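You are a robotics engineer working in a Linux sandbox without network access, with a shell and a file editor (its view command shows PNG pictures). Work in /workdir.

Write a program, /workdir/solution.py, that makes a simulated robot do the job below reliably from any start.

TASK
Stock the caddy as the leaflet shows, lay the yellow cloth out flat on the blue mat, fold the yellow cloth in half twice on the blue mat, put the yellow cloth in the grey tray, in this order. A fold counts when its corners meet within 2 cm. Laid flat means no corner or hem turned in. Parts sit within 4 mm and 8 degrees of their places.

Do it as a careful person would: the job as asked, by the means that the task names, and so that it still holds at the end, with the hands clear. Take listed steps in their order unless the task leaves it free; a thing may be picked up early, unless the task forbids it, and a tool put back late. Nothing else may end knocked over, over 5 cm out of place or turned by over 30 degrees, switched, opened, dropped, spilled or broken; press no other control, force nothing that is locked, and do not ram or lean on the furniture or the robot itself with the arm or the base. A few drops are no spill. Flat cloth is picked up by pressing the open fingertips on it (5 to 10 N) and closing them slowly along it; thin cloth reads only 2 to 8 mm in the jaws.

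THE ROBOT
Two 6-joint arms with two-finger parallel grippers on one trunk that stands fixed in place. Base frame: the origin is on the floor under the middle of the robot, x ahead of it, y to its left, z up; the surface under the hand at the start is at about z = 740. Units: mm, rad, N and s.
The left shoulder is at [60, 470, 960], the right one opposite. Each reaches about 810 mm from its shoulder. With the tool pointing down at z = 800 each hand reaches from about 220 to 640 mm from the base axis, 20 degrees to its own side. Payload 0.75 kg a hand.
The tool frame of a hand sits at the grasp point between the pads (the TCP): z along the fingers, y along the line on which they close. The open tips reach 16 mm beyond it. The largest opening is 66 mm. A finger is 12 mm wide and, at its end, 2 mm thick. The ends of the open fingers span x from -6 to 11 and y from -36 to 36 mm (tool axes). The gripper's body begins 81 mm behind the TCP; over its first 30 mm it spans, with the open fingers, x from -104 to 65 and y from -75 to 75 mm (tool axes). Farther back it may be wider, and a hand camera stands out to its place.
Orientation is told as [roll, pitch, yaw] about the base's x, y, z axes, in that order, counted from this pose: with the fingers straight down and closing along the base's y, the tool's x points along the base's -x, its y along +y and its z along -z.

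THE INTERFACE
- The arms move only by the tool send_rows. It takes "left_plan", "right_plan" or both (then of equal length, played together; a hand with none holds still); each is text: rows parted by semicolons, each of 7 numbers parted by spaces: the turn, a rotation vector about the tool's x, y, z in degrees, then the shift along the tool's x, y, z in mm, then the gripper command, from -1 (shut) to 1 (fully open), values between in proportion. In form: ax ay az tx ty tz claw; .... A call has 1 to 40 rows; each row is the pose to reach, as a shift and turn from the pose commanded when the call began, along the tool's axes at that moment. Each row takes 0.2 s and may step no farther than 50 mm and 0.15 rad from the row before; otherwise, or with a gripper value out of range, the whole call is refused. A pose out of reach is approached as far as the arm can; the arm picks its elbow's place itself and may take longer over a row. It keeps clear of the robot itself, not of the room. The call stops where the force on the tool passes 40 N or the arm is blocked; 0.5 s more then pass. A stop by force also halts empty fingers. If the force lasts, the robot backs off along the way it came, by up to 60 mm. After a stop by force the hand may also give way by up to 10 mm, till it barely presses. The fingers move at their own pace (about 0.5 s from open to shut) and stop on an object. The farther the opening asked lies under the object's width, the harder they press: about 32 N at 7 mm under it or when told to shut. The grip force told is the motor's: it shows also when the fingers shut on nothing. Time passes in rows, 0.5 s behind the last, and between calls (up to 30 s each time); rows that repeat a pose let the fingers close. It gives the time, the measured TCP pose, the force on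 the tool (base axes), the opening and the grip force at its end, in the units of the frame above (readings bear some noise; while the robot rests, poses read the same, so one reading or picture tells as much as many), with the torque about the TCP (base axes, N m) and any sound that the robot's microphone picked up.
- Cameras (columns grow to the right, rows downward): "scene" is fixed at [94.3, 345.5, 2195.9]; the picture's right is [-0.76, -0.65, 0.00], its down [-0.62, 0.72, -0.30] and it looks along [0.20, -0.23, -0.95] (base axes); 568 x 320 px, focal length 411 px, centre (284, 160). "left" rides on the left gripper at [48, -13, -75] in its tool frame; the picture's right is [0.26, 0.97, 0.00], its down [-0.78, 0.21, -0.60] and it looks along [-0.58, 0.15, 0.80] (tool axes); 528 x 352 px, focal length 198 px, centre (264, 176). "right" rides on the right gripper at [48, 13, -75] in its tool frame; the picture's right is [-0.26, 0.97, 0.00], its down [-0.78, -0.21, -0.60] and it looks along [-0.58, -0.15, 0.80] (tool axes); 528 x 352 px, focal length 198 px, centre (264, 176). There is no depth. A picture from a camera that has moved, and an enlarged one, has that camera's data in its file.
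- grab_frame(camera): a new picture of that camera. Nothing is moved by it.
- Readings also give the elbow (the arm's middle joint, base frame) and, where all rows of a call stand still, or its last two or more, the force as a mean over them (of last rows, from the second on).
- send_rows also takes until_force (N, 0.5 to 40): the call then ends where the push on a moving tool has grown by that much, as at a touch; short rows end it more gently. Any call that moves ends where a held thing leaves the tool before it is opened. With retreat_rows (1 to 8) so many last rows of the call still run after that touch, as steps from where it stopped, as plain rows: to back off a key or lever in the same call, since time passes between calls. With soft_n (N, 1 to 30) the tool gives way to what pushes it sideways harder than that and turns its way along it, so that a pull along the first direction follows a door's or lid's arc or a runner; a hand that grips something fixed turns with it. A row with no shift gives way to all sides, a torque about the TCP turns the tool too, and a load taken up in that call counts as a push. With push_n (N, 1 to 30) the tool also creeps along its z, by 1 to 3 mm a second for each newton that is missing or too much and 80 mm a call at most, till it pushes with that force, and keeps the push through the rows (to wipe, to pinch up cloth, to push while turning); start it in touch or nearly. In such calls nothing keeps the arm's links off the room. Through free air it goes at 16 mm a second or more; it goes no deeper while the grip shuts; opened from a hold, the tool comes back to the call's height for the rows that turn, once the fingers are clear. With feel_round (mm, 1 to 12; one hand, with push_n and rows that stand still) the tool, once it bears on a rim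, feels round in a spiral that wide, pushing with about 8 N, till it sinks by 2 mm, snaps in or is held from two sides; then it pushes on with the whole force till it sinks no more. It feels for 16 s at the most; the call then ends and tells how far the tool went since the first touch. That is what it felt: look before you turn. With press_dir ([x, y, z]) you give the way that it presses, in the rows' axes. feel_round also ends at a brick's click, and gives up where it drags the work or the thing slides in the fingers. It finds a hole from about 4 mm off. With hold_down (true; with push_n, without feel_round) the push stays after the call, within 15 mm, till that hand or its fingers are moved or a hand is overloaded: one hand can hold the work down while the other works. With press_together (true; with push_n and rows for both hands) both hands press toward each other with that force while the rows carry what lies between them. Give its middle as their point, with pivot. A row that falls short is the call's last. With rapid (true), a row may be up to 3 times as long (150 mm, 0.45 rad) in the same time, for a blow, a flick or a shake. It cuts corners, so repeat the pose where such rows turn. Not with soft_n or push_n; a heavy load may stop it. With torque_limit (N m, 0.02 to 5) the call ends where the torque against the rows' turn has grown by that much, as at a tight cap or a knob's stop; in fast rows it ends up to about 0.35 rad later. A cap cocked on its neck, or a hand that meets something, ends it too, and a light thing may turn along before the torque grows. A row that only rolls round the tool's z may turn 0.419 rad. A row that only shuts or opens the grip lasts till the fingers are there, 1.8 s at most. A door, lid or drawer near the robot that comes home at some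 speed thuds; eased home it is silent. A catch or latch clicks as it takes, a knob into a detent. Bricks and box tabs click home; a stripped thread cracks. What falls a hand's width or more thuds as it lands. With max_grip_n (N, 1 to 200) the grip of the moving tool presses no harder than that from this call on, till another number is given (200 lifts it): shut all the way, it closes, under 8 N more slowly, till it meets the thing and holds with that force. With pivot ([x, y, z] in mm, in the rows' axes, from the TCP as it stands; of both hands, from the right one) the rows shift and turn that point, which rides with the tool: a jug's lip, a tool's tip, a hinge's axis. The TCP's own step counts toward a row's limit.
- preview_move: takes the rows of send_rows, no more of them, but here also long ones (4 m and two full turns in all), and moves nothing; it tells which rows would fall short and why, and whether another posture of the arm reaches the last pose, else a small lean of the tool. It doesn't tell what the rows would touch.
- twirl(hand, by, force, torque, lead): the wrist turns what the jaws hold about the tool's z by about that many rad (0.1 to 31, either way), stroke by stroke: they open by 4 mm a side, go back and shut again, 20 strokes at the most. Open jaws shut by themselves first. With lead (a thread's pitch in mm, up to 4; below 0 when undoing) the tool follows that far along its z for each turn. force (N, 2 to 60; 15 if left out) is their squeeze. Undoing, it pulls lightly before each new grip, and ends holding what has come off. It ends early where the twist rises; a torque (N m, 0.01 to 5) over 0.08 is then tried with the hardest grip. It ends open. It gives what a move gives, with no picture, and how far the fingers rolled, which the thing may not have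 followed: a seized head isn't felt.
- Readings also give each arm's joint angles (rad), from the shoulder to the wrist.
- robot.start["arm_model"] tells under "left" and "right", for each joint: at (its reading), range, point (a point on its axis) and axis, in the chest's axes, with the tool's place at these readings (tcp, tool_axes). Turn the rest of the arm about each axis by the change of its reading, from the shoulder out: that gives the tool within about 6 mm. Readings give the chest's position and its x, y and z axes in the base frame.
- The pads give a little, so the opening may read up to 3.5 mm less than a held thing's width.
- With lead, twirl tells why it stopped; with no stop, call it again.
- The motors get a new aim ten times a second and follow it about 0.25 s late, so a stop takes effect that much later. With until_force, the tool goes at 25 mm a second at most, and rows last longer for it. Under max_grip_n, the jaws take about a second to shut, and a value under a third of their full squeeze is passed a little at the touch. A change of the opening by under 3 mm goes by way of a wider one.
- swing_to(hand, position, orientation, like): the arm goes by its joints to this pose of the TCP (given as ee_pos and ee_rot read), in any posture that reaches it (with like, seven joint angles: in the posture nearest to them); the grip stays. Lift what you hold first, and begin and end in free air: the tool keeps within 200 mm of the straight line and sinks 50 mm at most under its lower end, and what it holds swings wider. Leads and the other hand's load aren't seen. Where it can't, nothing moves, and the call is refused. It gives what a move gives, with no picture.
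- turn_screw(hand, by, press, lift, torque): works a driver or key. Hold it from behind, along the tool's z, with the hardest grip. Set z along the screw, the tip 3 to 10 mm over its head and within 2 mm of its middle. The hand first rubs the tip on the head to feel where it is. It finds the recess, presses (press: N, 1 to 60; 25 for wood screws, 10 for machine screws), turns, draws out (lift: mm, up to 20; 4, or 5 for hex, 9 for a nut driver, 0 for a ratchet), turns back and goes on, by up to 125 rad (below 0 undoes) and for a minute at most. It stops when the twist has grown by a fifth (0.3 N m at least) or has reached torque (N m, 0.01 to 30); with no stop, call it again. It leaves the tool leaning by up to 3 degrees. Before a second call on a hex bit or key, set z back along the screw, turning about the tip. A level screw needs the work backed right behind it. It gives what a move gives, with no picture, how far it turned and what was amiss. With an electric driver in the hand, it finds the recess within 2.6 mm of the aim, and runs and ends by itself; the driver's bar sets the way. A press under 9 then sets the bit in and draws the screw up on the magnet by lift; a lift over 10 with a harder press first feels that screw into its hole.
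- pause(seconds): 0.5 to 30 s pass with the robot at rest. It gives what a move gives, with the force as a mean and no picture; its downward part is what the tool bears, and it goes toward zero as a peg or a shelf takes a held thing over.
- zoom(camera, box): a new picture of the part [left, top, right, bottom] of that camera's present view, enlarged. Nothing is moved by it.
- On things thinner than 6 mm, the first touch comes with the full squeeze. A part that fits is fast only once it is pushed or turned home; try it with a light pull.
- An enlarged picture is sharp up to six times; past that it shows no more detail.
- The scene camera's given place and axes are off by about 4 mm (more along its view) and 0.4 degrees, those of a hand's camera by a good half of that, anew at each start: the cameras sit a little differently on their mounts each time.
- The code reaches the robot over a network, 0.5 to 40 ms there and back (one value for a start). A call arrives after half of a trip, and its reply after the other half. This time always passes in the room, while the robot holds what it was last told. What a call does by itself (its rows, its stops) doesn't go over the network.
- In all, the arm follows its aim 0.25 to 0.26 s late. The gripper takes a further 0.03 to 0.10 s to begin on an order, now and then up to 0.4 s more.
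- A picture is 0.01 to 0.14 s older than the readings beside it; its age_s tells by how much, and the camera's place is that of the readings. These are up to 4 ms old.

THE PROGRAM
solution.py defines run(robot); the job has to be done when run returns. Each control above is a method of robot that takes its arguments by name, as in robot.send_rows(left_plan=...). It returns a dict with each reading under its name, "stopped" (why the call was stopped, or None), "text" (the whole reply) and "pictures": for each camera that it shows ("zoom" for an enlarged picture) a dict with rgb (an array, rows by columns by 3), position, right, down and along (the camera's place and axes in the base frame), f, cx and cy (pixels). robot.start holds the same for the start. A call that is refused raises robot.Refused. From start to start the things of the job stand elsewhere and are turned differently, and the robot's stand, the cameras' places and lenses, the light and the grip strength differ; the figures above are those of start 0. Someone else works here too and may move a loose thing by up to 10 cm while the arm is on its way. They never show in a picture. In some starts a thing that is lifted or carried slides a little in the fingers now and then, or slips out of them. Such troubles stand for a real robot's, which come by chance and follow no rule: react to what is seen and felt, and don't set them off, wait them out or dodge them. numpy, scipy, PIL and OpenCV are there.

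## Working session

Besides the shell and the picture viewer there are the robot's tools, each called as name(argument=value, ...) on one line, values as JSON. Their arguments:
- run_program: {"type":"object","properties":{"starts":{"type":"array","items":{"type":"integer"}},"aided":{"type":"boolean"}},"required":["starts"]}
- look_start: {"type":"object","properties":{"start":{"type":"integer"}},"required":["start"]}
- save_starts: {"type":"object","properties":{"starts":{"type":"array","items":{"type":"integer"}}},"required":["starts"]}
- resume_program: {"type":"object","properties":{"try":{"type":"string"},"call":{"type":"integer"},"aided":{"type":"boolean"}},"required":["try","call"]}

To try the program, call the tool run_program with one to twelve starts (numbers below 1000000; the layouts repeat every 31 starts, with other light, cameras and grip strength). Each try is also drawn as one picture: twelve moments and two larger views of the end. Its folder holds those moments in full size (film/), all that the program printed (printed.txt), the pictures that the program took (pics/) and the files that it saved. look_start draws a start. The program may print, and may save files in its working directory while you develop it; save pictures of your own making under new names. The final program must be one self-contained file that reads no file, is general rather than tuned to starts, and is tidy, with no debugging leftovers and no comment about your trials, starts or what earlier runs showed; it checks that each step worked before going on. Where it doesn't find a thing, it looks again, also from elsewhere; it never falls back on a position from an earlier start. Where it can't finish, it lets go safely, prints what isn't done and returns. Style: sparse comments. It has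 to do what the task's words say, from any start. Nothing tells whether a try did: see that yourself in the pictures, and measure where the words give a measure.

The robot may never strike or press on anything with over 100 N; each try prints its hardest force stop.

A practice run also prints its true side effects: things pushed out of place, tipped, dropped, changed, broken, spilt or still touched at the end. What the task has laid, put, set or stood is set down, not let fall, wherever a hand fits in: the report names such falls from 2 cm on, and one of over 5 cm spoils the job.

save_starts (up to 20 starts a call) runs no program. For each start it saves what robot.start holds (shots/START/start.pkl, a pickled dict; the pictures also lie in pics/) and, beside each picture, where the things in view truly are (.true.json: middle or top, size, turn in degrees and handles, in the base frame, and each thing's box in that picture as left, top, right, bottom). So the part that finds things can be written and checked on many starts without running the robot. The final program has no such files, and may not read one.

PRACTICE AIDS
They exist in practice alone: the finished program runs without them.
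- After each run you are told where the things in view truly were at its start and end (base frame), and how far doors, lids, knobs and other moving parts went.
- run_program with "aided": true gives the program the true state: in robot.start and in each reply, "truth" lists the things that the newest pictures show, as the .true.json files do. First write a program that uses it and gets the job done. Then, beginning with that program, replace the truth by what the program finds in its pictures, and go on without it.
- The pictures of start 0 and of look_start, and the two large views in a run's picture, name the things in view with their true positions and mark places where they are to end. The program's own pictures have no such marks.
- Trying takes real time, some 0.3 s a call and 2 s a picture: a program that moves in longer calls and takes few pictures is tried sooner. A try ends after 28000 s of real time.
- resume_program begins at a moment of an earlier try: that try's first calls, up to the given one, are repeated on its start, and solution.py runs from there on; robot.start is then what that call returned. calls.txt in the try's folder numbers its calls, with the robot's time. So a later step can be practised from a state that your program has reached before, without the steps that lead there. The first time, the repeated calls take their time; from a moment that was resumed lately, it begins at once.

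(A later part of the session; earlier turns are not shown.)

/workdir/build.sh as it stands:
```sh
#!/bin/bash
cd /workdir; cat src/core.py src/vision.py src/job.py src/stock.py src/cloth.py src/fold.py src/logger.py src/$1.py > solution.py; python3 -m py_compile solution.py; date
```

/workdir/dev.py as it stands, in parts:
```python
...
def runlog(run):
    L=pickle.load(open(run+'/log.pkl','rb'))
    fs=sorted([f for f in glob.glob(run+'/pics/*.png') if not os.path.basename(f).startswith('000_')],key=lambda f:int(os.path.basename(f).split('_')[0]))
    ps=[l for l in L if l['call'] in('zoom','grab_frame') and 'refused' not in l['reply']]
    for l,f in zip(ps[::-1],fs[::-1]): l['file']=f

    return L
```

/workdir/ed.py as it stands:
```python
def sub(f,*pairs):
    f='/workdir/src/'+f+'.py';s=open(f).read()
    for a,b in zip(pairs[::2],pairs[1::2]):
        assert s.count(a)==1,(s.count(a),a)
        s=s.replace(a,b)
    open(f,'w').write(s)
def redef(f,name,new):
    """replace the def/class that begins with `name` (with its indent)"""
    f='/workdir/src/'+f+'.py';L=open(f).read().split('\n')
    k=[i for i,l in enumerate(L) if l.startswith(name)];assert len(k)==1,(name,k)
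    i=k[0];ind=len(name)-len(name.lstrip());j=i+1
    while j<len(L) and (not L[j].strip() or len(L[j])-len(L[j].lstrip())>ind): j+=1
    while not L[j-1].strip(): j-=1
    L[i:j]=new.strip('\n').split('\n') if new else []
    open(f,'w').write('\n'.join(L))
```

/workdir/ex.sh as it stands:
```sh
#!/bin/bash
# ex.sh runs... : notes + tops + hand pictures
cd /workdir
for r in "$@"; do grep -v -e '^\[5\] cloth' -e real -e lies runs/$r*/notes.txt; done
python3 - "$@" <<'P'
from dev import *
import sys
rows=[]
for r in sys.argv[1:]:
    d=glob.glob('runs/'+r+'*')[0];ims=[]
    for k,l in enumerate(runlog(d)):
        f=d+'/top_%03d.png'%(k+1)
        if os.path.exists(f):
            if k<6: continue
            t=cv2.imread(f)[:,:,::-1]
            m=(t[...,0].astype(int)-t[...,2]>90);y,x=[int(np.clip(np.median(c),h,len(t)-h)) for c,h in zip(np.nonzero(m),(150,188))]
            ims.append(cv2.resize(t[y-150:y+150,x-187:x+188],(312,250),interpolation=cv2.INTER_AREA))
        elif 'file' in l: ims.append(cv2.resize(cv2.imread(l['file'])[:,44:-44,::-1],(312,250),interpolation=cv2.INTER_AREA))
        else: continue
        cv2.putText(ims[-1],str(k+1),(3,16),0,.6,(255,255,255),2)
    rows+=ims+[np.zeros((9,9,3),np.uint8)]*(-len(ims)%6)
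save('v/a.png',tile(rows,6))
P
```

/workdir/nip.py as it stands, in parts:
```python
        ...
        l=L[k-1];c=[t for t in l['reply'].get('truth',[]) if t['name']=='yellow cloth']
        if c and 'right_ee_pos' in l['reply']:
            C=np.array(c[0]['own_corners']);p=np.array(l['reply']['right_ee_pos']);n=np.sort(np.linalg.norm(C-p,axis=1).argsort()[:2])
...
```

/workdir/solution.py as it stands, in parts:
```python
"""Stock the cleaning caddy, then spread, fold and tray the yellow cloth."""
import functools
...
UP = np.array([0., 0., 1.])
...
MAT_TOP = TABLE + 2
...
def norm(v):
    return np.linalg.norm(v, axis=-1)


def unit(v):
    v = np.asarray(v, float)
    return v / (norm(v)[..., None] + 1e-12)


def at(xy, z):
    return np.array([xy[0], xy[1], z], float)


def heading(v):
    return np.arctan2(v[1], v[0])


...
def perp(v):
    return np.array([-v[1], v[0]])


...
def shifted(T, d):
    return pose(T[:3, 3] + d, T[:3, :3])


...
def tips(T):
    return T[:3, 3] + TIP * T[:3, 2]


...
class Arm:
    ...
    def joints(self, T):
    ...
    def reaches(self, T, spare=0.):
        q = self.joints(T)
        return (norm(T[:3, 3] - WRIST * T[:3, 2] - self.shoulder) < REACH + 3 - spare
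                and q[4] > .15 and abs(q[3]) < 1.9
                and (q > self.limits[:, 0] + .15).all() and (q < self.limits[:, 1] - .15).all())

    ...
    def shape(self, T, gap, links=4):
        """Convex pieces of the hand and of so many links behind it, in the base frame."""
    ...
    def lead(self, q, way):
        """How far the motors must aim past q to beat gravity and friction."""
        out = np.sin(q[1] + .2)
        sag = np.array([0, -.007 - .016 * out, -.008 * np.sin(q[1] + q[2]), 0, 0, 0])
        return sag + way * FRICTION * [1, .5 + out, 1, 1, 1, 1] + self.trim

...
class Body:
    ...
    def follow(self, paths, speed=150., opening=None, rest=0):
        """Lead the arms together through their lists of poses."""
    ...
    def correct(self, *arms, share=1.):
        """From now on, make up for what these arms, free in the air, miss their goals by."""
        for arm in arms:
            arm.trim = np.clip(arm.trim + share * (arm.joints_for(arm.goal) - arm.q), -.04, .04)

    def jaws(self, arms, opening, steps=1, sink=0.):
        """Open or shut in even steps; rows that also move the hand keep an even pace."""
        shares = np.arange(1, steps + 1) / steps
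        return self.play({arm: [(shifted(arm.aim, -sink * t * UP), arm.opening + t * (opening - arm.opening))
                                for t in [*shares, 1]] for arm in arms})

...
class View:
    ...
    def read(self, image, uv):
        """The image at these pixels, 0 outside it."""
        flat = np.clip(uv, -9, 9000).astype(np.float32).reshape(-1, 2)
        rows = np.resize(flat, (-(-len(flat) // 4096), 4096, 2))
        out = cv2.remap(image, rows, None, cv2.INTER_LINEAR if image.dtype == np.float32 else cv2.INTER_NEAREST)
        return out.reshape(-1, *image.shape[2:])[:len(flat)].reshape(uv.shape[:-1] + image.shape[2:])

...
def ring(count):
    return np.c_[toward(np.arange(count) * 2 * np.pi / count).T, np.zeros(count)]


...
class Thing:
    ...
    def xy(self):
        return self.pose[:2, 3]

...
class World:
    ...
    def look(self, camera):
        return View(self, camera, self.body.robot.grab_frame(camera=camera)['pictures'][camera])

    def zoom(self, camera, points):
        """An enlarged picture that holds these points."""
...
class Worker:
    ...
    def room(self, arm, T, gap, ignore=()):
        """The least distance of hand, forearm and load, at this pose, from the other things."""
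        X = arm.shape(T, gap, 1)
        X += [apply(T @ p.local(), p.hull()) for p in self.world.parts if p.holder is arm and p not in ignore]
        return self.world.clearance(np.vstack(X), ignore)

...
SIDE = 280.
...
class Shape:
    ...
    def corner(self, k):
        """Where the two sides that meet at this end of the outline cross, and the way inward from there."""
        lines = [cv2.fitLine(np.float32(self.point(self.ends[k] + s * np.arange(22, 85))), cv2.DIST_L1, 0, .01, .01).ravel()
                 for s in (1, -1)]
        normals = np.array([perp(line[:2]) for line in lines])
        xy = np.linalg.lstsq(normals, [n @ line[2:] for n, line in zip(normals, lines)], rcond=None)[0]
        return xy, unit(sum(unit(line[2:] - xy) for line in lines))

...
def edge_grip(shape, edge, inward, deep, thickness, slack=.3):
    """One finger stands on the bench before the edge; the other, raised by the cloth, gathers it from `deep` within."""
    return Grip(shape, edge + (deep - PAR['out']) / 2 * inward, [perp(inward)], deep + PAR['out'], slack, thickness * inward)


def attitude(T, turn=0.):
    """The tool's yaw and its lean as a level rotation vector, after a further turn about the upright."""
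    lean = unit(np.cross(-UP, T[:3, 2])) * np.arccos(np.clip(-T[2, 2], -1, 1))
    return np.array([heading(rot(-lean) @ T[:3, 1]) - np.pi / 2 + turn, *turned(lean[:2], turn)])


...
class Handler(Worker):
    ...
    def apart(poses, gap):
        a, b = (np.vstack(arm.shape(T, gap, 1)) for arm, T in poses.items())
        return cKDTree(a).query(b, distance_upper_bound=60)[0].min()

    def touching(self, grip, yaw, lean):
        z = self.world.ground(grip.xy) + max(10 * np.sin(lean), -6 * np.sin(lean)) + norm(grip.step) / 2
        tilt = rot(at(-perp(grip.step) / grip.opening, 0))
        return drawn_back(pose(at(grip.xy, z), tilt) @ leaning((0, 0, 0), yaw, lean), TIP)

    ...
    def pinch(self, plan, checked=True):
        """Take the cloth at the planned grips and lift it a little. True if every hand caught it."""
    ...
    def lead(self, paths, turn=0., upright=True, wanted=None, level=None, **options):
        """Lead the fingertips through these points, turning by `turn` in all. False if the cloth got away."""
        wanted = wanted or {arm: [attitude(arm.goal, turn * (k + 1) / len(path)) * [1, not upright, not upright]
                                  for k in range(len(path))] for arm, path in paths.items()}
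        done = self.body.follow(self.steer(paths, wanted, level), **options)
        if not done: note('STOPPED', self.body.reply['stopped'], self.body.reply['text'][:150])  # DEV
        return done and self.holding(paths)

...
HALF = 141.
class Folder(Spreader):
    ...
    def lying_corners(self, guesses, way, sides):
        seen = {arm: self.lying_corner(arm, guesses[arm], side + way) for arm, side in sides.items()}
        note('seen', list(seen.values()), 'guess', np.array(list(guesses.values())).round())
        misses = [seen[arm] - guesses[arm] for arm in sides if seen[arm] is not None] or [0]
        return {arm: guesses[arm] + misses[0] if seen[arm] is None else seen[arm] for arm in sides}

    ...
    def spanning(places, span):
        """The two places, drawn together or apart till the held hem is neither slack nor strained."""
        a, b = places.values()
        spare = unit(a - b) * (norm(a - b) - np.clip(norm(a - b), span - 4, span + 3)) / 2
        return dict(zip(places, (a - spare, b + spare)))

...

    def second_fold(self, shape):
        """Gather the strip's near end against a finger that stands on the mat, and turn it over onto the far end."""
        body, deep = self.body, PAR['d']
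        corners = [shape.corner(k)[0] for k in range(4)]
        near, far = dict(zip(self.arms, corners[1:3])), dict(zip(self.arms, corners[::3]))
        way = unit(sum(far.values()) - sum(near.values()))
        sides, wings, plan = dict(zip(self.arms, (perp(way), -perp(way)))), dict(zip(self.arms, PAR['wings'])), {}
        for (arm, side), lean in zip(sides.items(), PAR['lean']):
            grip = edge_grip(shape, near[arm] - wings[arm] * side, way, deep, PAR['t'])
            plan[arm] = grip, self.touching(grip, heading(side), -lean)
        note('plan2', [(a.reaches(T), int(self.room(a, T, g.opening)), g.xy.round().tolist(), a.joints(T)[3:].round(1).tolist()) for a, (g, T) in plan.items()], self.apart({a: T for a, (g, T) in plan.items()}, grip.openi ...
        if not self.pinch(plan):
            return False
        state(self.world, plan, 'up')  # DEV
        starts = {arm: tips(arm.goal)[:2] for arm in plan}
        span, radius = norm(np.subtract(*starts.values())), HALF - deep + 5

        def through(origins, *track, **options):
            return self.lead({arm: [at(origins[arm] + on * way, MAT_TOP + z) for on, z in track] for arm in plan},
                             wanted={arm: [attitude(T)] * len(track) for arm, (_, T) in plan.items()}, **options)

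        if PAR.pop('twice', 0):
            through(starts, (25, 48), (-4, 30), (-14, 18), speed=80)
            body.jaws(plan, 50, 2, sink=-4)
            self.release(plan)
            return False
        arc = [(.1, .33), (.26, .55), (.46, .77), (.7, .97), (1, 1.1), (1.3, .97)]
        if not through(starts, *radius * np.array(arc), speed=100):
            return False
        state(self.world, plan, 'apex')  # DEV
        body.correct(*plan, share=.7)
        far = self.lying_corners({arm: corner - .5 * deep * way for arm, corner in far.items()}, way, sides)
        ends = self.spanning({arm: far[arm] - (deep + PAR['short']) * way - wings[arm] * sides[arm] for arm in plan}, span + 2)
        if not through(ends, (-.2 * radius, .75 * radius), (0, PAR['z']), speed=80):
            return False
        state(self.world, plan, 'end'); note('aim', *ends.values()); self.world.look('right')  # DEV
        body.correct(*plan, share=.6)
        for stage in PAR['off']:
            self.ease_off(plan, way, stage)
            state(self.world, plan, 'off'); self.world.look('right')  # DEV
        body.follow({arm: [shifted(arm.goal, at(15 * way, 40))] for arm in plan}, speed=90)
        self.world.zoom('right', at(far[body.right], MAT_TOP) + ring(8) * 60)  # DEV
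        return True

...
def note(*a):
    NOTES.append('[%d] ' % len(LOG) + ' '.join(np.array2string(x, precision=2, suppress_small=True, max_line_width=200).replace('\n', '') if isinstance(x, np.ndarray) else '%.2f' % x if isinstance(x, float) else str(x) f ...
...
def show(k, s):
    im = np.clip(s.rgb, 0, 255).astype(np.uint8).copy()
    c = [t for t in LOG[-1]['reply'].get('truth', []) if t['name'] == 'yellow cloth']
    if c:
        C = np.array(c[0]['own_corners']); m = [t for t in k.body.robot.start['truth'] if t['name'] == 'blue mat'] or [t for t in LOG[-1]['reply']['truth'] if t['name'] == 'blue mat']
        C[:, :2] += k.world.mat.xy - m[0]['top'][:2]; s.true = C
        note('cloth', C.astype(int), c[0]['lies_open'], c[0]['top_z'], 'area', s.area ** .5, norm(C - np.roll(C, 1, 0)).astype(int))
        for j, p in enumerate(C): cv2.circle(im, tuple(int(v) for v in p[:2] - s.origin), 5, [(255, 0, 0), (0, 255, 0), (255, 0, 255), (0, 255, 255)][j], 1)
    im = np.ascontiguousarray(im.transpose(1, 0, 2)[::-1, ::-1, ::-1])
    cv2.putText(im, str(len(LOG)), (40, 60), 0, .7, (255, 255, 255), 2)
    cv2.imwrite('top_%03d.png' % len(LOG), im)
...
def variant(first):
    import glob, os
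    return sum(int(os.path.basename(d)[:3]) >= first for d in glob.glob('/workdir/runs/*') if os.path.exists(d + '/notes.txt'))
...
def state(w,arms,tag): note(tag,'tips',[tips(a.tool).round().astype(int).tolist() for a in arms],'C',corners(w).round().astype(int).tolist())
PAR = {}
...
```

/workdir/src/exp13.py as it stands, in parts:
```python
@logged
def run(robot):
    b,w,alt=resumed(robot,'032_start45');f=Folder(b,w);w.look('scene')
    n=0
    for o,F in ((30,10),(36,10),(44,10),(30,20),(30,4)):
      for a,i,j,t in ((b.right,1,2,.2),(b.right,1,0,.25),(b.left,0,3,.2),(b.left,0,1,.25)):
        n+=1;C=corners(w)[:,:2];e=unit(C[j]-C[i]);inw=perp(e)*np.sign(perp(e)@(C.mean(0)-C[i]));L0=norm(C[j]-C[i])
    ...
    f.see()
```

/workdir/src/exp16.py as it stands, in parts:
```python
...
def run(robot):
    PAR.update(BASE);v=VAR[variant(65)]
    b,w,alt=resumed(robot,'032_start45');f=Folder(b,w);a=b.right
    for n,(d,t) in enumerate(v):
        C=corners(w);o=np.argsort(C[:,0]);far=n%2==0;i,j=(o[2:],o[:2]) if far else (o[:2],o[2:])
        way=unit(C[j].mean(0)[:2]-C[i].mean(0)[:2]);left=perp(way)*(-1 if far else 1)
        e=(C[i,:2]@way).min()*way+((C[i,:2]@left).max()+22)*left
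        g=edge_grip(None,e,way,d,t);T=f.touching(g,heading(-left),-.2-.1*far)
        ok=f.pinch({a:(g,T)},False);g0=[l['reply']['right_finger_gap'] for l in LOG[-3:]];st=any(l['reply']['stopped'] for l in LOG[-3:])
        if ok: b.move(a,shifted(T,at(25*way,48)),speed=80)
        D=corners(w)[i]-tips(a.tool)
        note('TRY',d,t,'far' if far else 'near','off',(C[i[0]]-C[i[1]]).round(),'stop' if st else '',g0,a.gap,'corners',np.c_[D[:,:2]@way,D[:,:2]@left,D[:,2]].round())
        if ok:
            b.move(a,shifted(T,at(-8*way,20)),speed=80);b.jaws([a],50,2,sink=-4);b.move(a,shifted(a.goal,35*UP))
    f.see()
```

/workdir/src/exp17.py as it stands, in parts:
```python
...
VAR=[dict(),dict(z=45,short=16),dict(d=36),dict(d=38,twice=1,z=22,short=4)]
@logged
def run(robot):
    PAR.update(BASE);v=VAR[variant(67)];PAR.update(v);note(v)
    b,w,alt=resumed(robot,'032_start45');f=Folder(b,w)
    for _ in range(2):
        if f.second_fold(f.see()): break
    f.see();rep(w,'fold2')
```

View /workdir/v/a.png

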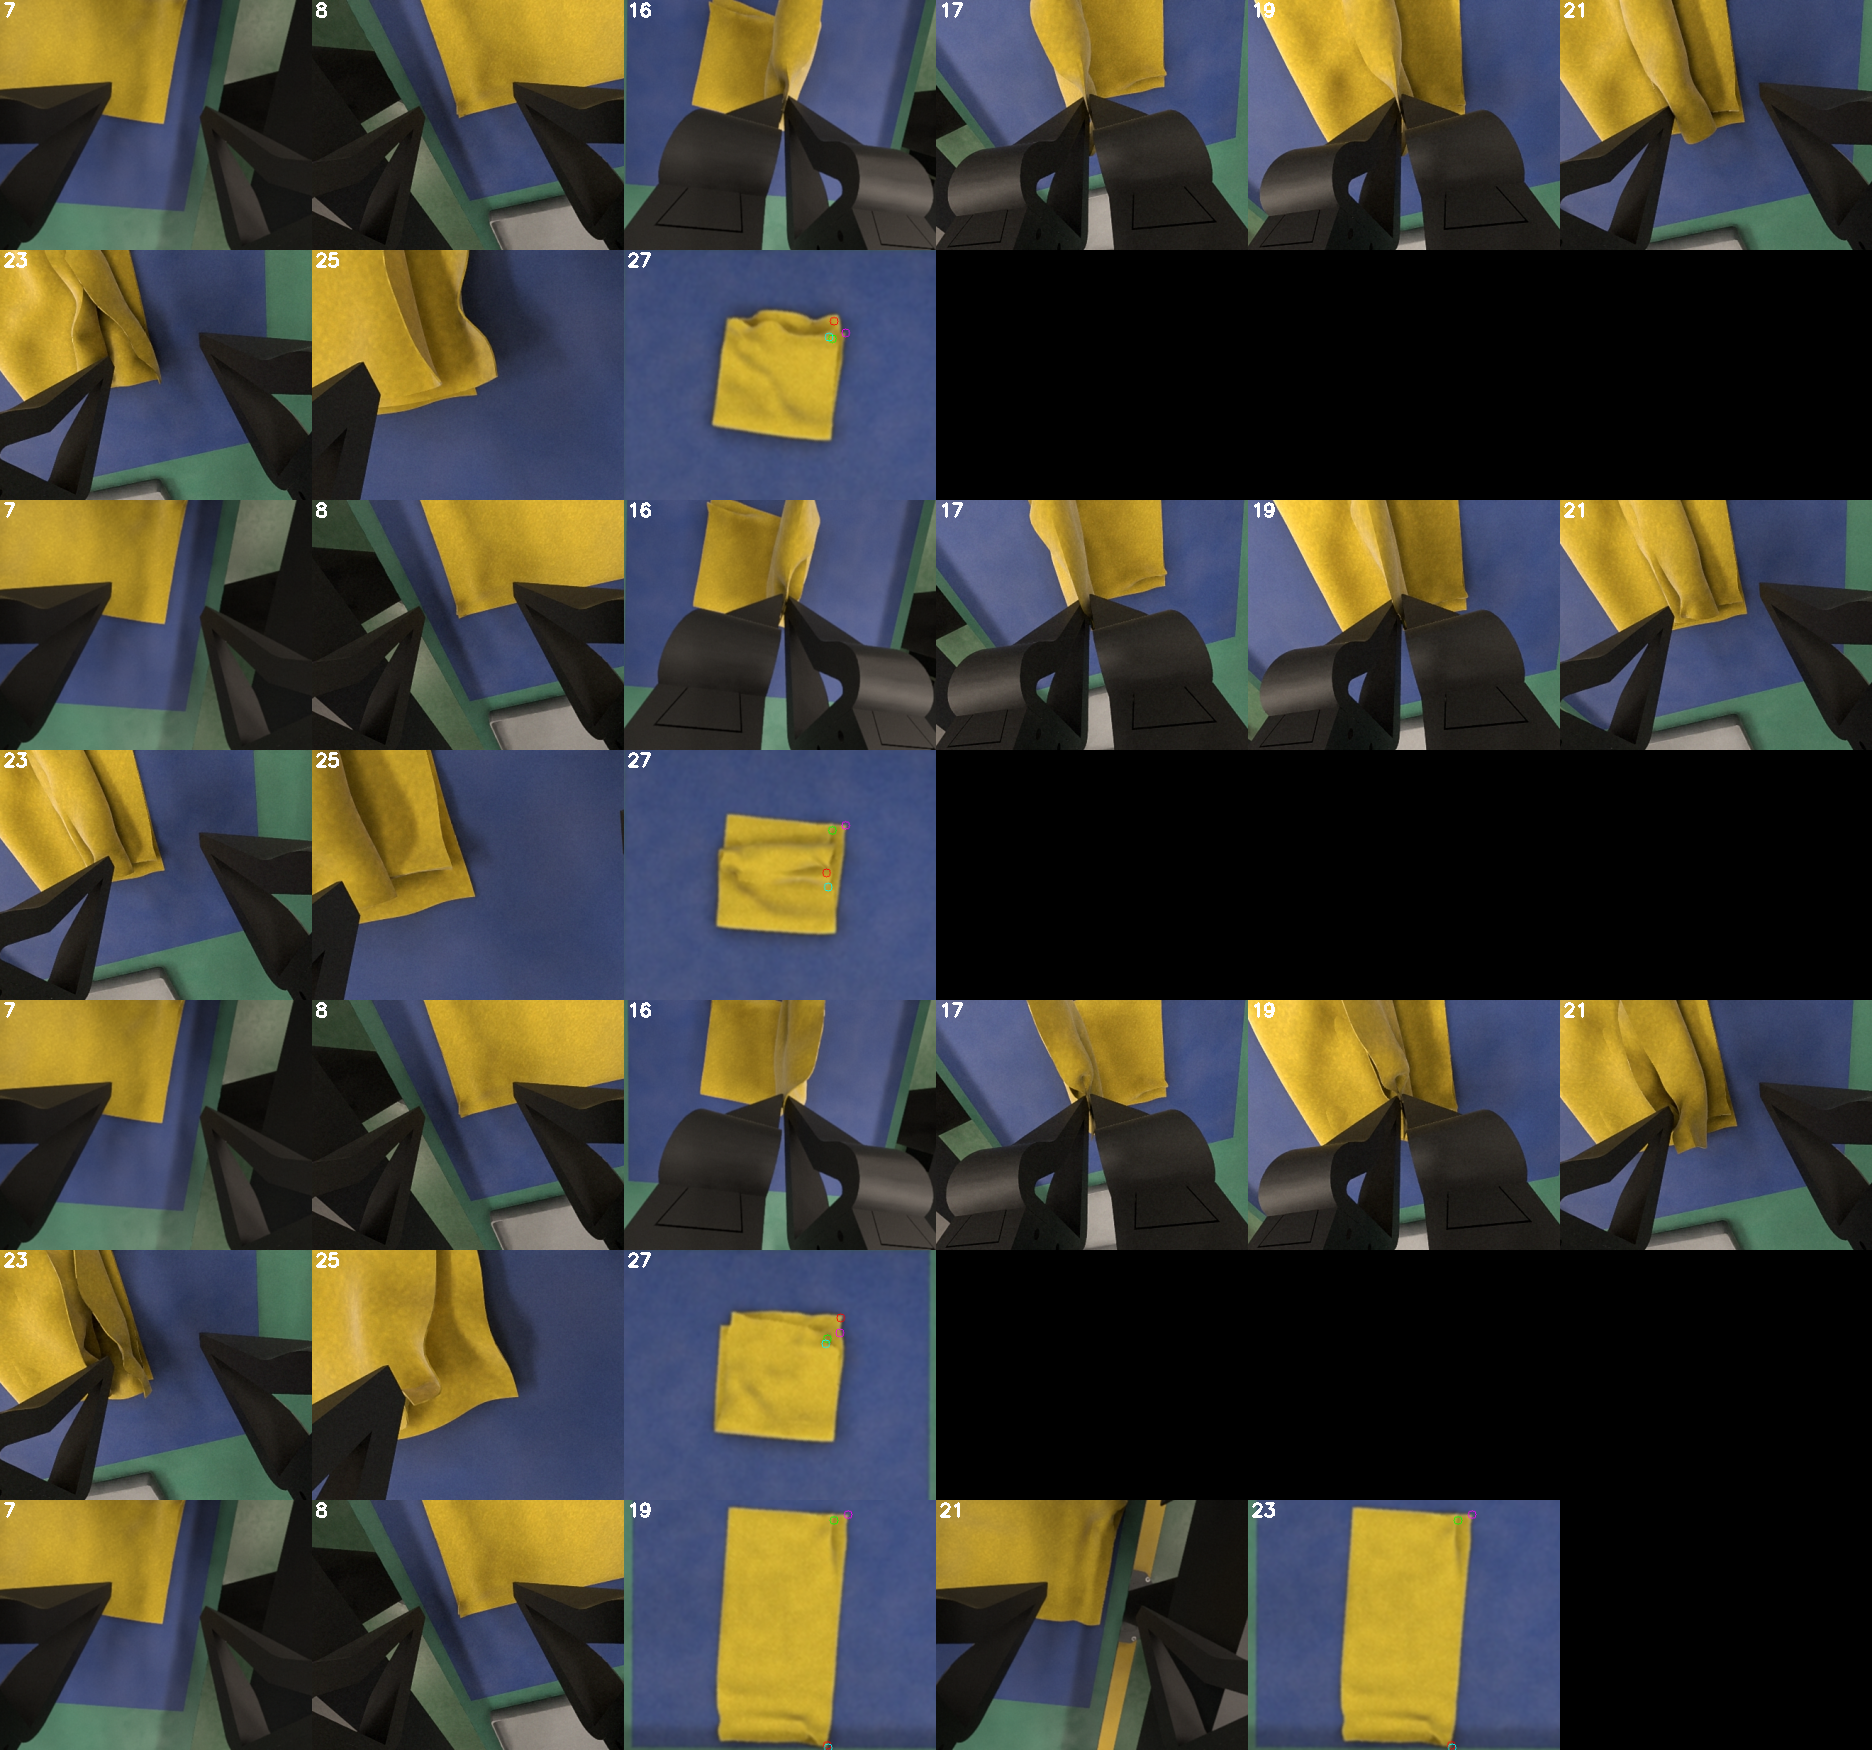

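```bash
cd /workdir; ./ex.sh 052 | grep -v -e steer -e site -e 'press ' -e 'plan' -e refine -e unmoved  | cut -c1-200; grep -n "def s_fold" -A32 src/exp12.py src/exp13.py runs/052*/solution.py 2>/dev/null | head -50; ls runs/052*/ runs/052*/film
```

```text
[0] {'from': 1, 'wings': (17, 25), 'lean': (0.4, 0.3), 'o': 42, 'deep': 27, 'S': 1, 'flap': 20, 'open': 30}
[11] nipped [4.3, 3.5] [[0.0, -0.0, 3.0], [-3.0, 0.0, 0.0]]
[12] up tips [[298, 26, 771], [295, -60, 773]] C [[277, -77, 771], [519, -105, 745], [525, -122, 743], [288, -87, 768]]
[13] hang tips [[322, 45, 1010], [314, -50, 1012]] C [[296, -65, 1010], [360, -89, 783], [332, -98, 768], [307, -75, 1004]]
[14] apex tips [[467, 33, 878], [459, -60, 880]] C [[441, -76, 879], [366, -84, 743], [325, -105, 748], [452, -86, 872]]
[15] mid tips [[407, 31, 821], [399, -57, 825]] C [[381, -73, 825], [366, -84, 743], [325, -104, 748], [392, -82, 818]]
[17] seen [None, None] guess [[325.  58.] [314. -74.]]
[18] z38 tips [[365, 35, 781], [359, -51, 784]] C [[340, -67, 784], [366, -84, 743], [325, -105, 748], [351, -77, 777]]
[18] aim [365.65  37.78] [357.58 -52.71]
[20] seen [None, None] guess [[325.  58.] [314. -74.]]
[21] z8 tips [[345, 39, 752], [338, -47, 754]] C [[319, -64, 755], [367, -84, 742], [325, -104, 750], [330, -73, 748]]
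[21] aim [343.74  39.73] [335.66 -50.76]
[22] open tips [[344, 40, 750], [335, -51, 750]] C [[308, -63, 749], [367, -83, 742], [325, -105, 752], [333, -74, 745]]
[25] cloth [[ 310  -61  747] [ 367  -82  742] [ 325 -105  749] [ 333  -74  746]] 0.26 778.00 area 142.98 [26 60 48 32]
[25] ===== fold2 [26. 32. 35. 47. 48. 61.]
runs/052_start45/:
calls.txt
film
film.png
log.pkl
notes.txt
pics
printed.txt
solution.py
start.pkl
top_005.png
top_025.png

runs/052_start45/film:
00_452s.png
01_452s.png
02_452s.png
03_480s.png
04_480s.png
05_480s.png
06_480s.png
07_480s.png
08_480s.png
09_497s.png
10_497s.png
11_497s.png
```

View /workdir/v/a.png

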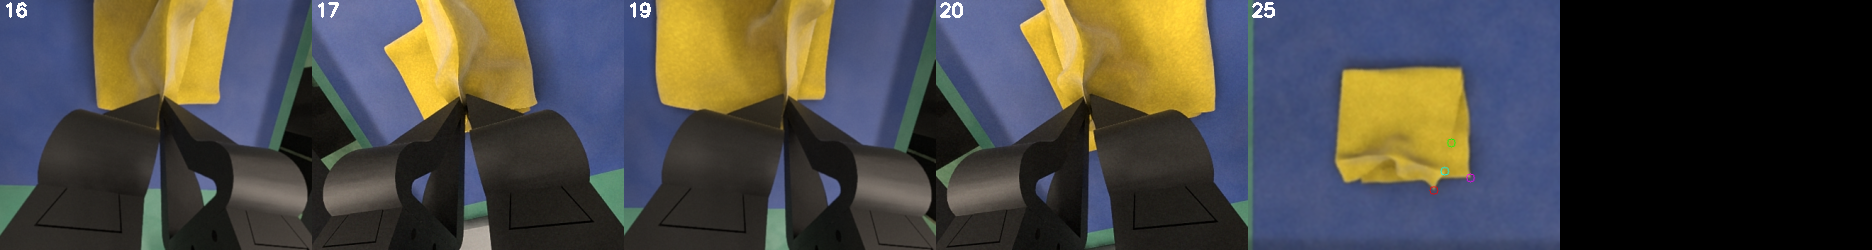

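```bash
cd /workdir && python3 - <<'P'
from dev import *
for r in ('065','066'):
    L=runlog(glob.glob('runs/'+r+'*')[0]);out=[]
    for k,l in enumerate(L):
        if 'right_plan' in l['args'] and l['args']['right_plan'].endswith('0.515') and len(l['args']['right_plan'].split(';'))==3 and L[k-1]['reply']['right_finger_gap']<12:
            p=np.array(L[k-1]['reply']['right_ee_pos']);C=np.array([t for t in L[k+2]['reply']['truth'] if t['name']=='yellow cloth'][0]['own_corners'])
            n=np.linalg.norm(C-p,axis=1).argsort();way=C[n[:2]].mean(0)-C[n[2:]].mean(0);way[2]=0;way/=np.linalg.norm(way)
            n=[i for i in (0,1,2,3) if i in n[:2]]
            out.append(((C[n]-p)@way).round().astype(int).tolist()+(C[n,2]-742).astype(int).tolist())
    print(out)
from ed import *
redef('fold','    def second_fold','''
    def second_fold(self, shape):
        """Let the strip hang by its near end, trail its lower half away and lay the held half back on it."""
        body, deep = self.body, PAR['d']
        corners = [shape.corner(k)[0] for k in range(4)]
        near, far = dict(zip(self.arms, corners[1:3])), dict(zip(self.arms, corners[::3]))
        way = unit(sum(far.values()) - sum(near.values()))
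        sides, wings, plan = dict(zip(self.arms, (perp(way), -perp(way)))), dict(zip(self.arms, PAR['wings'])), {}
        for (arm, side), lean in zip(sides.items(), PAR['lean']):
            grip = edge_grip(shape, near[arm] - wings[arm] * side, way, deep, PAR['t'])
            plan[arm] = grip, self.touching(grip, heading(side), -lean)
        note('plan2', [(a.reaches(T), int(self.room(a, T, g.opening)), g.xy.round().tolist(), a.joints(T)[3:].round(1).tolist()) for a, (g, T) in plan.items()], self.apart({a: T for a, (g, T) in plan.items()}, grip.opening))
        if not self.pinch(plan):
            return False
        state(self.world, plan, 'up')  # DEV
        starts = {arm: tips(arm.goal)[:2] for arm in plan}
        span, length = norm(np.subtract(*starts.values())), SIDE - deep

        def through(origins, *track, **options):
            return self.lead({arm: [at(origins[arm] + on * way, MAT_TOP + z) for on, z in track] for arm in plan},
                             wanted={arm: [attitude(T)] * len(track) for arm, (_, T) in plan.items()}, **options)

        height, drag = HALF - deep + PAR['rise'], PAR['drag']
        crease = drag + length - height + 10
        if not through(starts, (20, 80), (20, 160), (5, length + 25), speed=120, rest=3):
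            return False
        body.correct(*plan, share=.7)
        state(self.world, plan, 'hang')  # DEV
        if not through(starts, (10, length + 5), (35, length - 15), (35 + drag, length - PAR['lap']), speed=90):
            return False
        state(self.world, plan, 'drag'); self.world.look('right')  # DEV
        if not through(starts, (crease - 40, height + 40), (crease, height), (crease - .25 * height, .8 * height), (crease - .4 * height, .65 * height), speed=100):
            return False
        state(self.world, plan, 'mid')  # DEV
        body.correct(*plan, share=.6)
        far = self.lying_corners({arm: starts[arm] + (crease - HALF) * way + wings[arm] * sides[arm] for arm in plan}, -way, sides)
        ends = self.spanning({arm: far[arm] + (deep + PAR['short']) * way - wings[arm] * sides[arm] for arm in plan}, span + 2)
        if not through(ends, (12, PAR['z'] + 22), (0, PAR['z']), speed=80):
            return False
        state(self.world, plan, 'end'); note('aim', *ends.values())  # DEV
        body.jaws(plan, 50, 2, sink=-4)
        state(self.world, plan, 'off'); self.world.look('right')  # DEV
        body.follow({arm: [shifted(arm.goal, 40 * UP)] for arm in plan}, speed=90)
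        self.world.zoom('right', at(far[body.right], MAT_TOP) + ring(8) * 60)  # DEV
        return True
''')
s=open('src/exp17.py').read().split('\n')
s[3]="BASE.update(d=38,rise=16,drag=60,lap=25,short=-4,z=18);VAR=[dict(),dict(drag=90,lap=45,z=28,short=2)]"
open('src/exp17.py','w').write('\n'.join(s).replace('variant(67)','variant(71)'))
P
cp runs/070_start45/solution.py src/keep070.py; ./build.sh exp17
```

```text
[[7, 11, 9, 1], [35, 22, 10, 1], [17, 28, 16, 7], [23, 17, 14, 7], [28, 26, 23, 9], [30, 28, 25, 1], [12, 17, 35, 10], [22, 29, 25, 1], [33, 25, 21, 5], [11, 18, 28, 1], [24, 21, 21, 7], [34, 23, 21, 1], [17, 22, 20, 9], [33, 26, 12, 2], [24, 32, 27, 7]]
[[30, 37, 12, 1], [36, 33, 15, 1], [23, 28, 24, 1], [21, 27, 22, 1], [38, 37, 26, 1], [30, 39, 18, 1], [16, 26, 23, 1], [26, 35, 24, 1], [26, 22, 24, 7], [17, 30, 24, 11], [34, 41, 13, 4], [37, 30, 25, 8], [23, 29, 15, 1], [51, 41, 14, 4], [35, 31, 8, 5]]
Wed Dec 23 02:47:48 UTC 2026
```

resume_program(try="042_start45", call=302, aided=true)

```text
start 45: the program ran to its end; ended at 495 s after 26 calls; force stops 0; side effects: none; picture: runs/071_start45/film.png
truly, at the start (base frame, mm): cleaning caddy middle [335.0, 417.0, 757.0], turned 80.0 degrees; alcohol dispenser middle [383.0, 232.0, 789.0], turned -150.0 degrees; flux remover can middle [557.0, 330.0, 802.0], turned -53.0 degrees; lacquer bottle middle [452.0, 410.0, 786.0], turned -99.0 degrees; swab tube middle [566.0, 34.0, 794.0], turned 178.0 degrees; flux bottle middle [463.0, 266.0, 790.0], turned -80.0 degrees; solder tube middle [603.0, 207.0, 780.0], turned -58.0 degrees; yellow cloth middle [613.0, -384.0, 758.0], its own corners [[575.0, -414.0, 741.0], [633.0, -459.0, 743.0], [700.0, -308.0, 741.0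], [555.0, -353.0, 746.0]], 27% lying open; blue mat top [425.0, -40.0, 742.0], turned -90.0 degrees; clean tray top [358.0, -375.0, 744.0], turned -90.0 degrees; grey tray middle [358.0, -375.0, 750.0], turned -90.0 degrees
truly, at the end (base frame, mm): cleaning caddy middle [335.0, 417.0, 757.0], turned 80.0 degrees; alcohol dispenser middle [299.0, 361.0, 794.0], turned -137.0 degrees; flux remover can middle [310.0, 429.0, 807.0], turned -107.0 degrees; lacquer bottle middle [318.0, 486.0, 791.0], turned 169.0 degrees; swab tube middle [360.0, 351.0, 797.0], turned 64.0 degrees; flux bottle middle [371.0, 417.0, 795.0], turned -62.0 degrees; solder tube middle [382.0, 476.0, 785.0], turned -45.0 degrees; yellow cloth middle [399.0, -15.0, 748.0], its own corners [[345.0, -99.0, 753.0], [327.0, -68.0, 743.0], [295.0, -35.0, 743.0], [351.0, -96.0, 743.0]], 31% lying open; blue mat top [425.0, -40.0, 742.0], turned -90.0 degrees; clean tray top [358.0, -375.0, 744.0], turned -90.0 degrees; grey tray middle [358.0, -375.0, 750.0], turned -90.0 degrees
```

resume_program(try="042_start45", call=302, aided=true)

```text
start 45: the program ran to its end; ended at 496 s after 28 calls; force stops 0; side effects: none; picture: runs/072_start45/film.png
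truly, at the start (base frame, mm): cleaning caddy middle [335.0, 417.0, 757.0], turned 80.0 degrees; alcohol dispenser middle [383.0, 232.0, 789.0], turned -150.0 degrees; flux remover can middle [557.0, 330.0, 802.0], turned -53.0 degrees; lacquer bottle middle [452.0, 410.0, 786.0], turned -99.0 degrees; swab tube middle [566.0, 34.0, 794.0], turned 178.0 degrees; flux bottle middle [463.0, 266.0, 790.0], turned -80.0 degrees; solder tube middle [603.0, 207.0, 780.0], turned -58.0 degrees; yellow cloth middle [613.0, -384.0, 758.0], its own corners [[575.0, -414.0, 741.0], [633.0, -459.0, 743.0], [700.0, -308.0, 741.0], [555.0, -353.0, 746.0]], 27% lying open; blue mat top [425.0, -40.0, 742.0], turned -90.0 degrees; clean tray top [358.0, -375.0, 744.0], turned -90.0 degrees; grey tray middle [358.0, -375.0, 750.0], turned -90.0 degrees
truly, at the end (base frame, mm): cleaning caddy middle [335.0, 417.0, 757.0], turned 80.0 degrees; alcohol dispenser middle [299.0, 361.0, 794.0], turned -137.0 degrees; flux remover can middle [310.0, 429.0, 807.0], turned -107.0 degrees; lacquer bottle middle [318.0, 486.0, 791.0], turned 169.0 degrees; swab tube middle [360.0, 351.0, 797.0], turned 64.0 degrees; flux bottle middle [371.0, 417.0, 795.0], turned -62.0 degrees; solder tube middle [382.0, 476.0, 785.0], turned -45.0 degrees; yellow cloth middle [419.0, -46.0, 747.0], its own corners [[364.0, -93.0, 761.0], [346.0, -118.0, 745.0], [329.0, -110.0, 752.0], [372.0, -89.0, 744.0]], 29% lying open; blue mat top [425.0, -40.0, 742.0], turned -90.0 degrees; clean tray top [358.0, -375.0, 744.0], turned -90.0 degrees; grey tray middle [358.0, -375.0, 750.0], turned -90.0 degrees
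```

```bash
cd /workdir && ./ex.sh 071 072 | grep -v -e steer -e site -e 'press ' -e 'plan' -e refine -e unmoved -e apex -e aim -e cloth | cut -c1-200
```

```text
[0] {}
[12] nipped [3.9, 6.2] [[1.0, -2.0, 1.0], [-2.0, -1.0, -1.0]] [-0.044, 0.043]
[13] up tips [[282, 30, 764], [279, -63, 762]] C [[274, -92, 773], [508, -90, 745], [515, -107, 743], [278, -83, 771]]
[14] hang tips [[286, 29, 1001], [285, -62, 1008]] C [[283, -92, 1019], [301, -67, 753], [303, -49, 743], [284, -83, 1017]]
[15] drag tips [[379, 22, 959], [375, -70, 960]] C [[372, -100, 970], [315, -55, 745], [310, -39, 743], [374, -90, 968]]
[17] mid tips [[430, 16, 818], [426, -76, 819]] C [[421, -105, 830], [324, -67, 746], [291, -35, 743], [426, -96, 827]]
[19] seen [None, None] guess [[338.  42.] [330. -95.]]
[20] end tips [[372, 21, 763], [366, -70, 760]] C [[359, -99, 772], [324, -67, 746], [291, -35, 743], [365, -90, 769]]
[21] off tips [[371, 22, 761], [365, -71, 759]] C [[341, -99, 753], [323, -68, 743], [291, -35, 743], [347, -96, 743]]
[26] ===== fold2 [12. 37. 37. 46. 82. 83.]
[0] {'drag': 90, 'lap': 45, 'z': 28, 'short': 2}
[14] nipped [2.3, 2.3] [[-0.0, -3.0, 1.0], [-2.0, 0.0, -1.0]] [-0.047, 0.043]
[15] up tips [[285, 27, 772], [283, -59, 770]] C [[277, -78, 801], [513, -105, 745], [520, -121, 743], [278, -78, 770]]
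[16] hang tips [[288, 29, 1010], [285, -62, 1016]] C [[282, -82, 1047], [291, -120, 781], [276, -122, 769], [280, -81, 1016]]
[17] drag tips [[409, 20, 943], [405, -72, 940]] C [[402, -91, 971], [330, -115, 749], [302, -108, 753], [400, -90, 939]]
[19] mid tips [[460, 13, 820], [457, -76, 821]] C [[454, -96, 853], [342, -117, 744], [327, -109, 758], [452, -95, 821]]
[21] seen [None, None] guess [[367.  39.] [360. -98.]]
[22] end tips [[408, 16, 774], [403, -73, 772]] C [[399, -92, 804], [342, -118, 745], [327, -109, 758], [398, -92, 772]]
[23] off tips [[406, 18, 772], [402, -74, 771]] C [[380, -91, 784], [342, -118, 745], [326, -109, 756], [371, -84, 764]]
[28] ===== fold2 [19. 20. 35. 39. 40. 49.]
```

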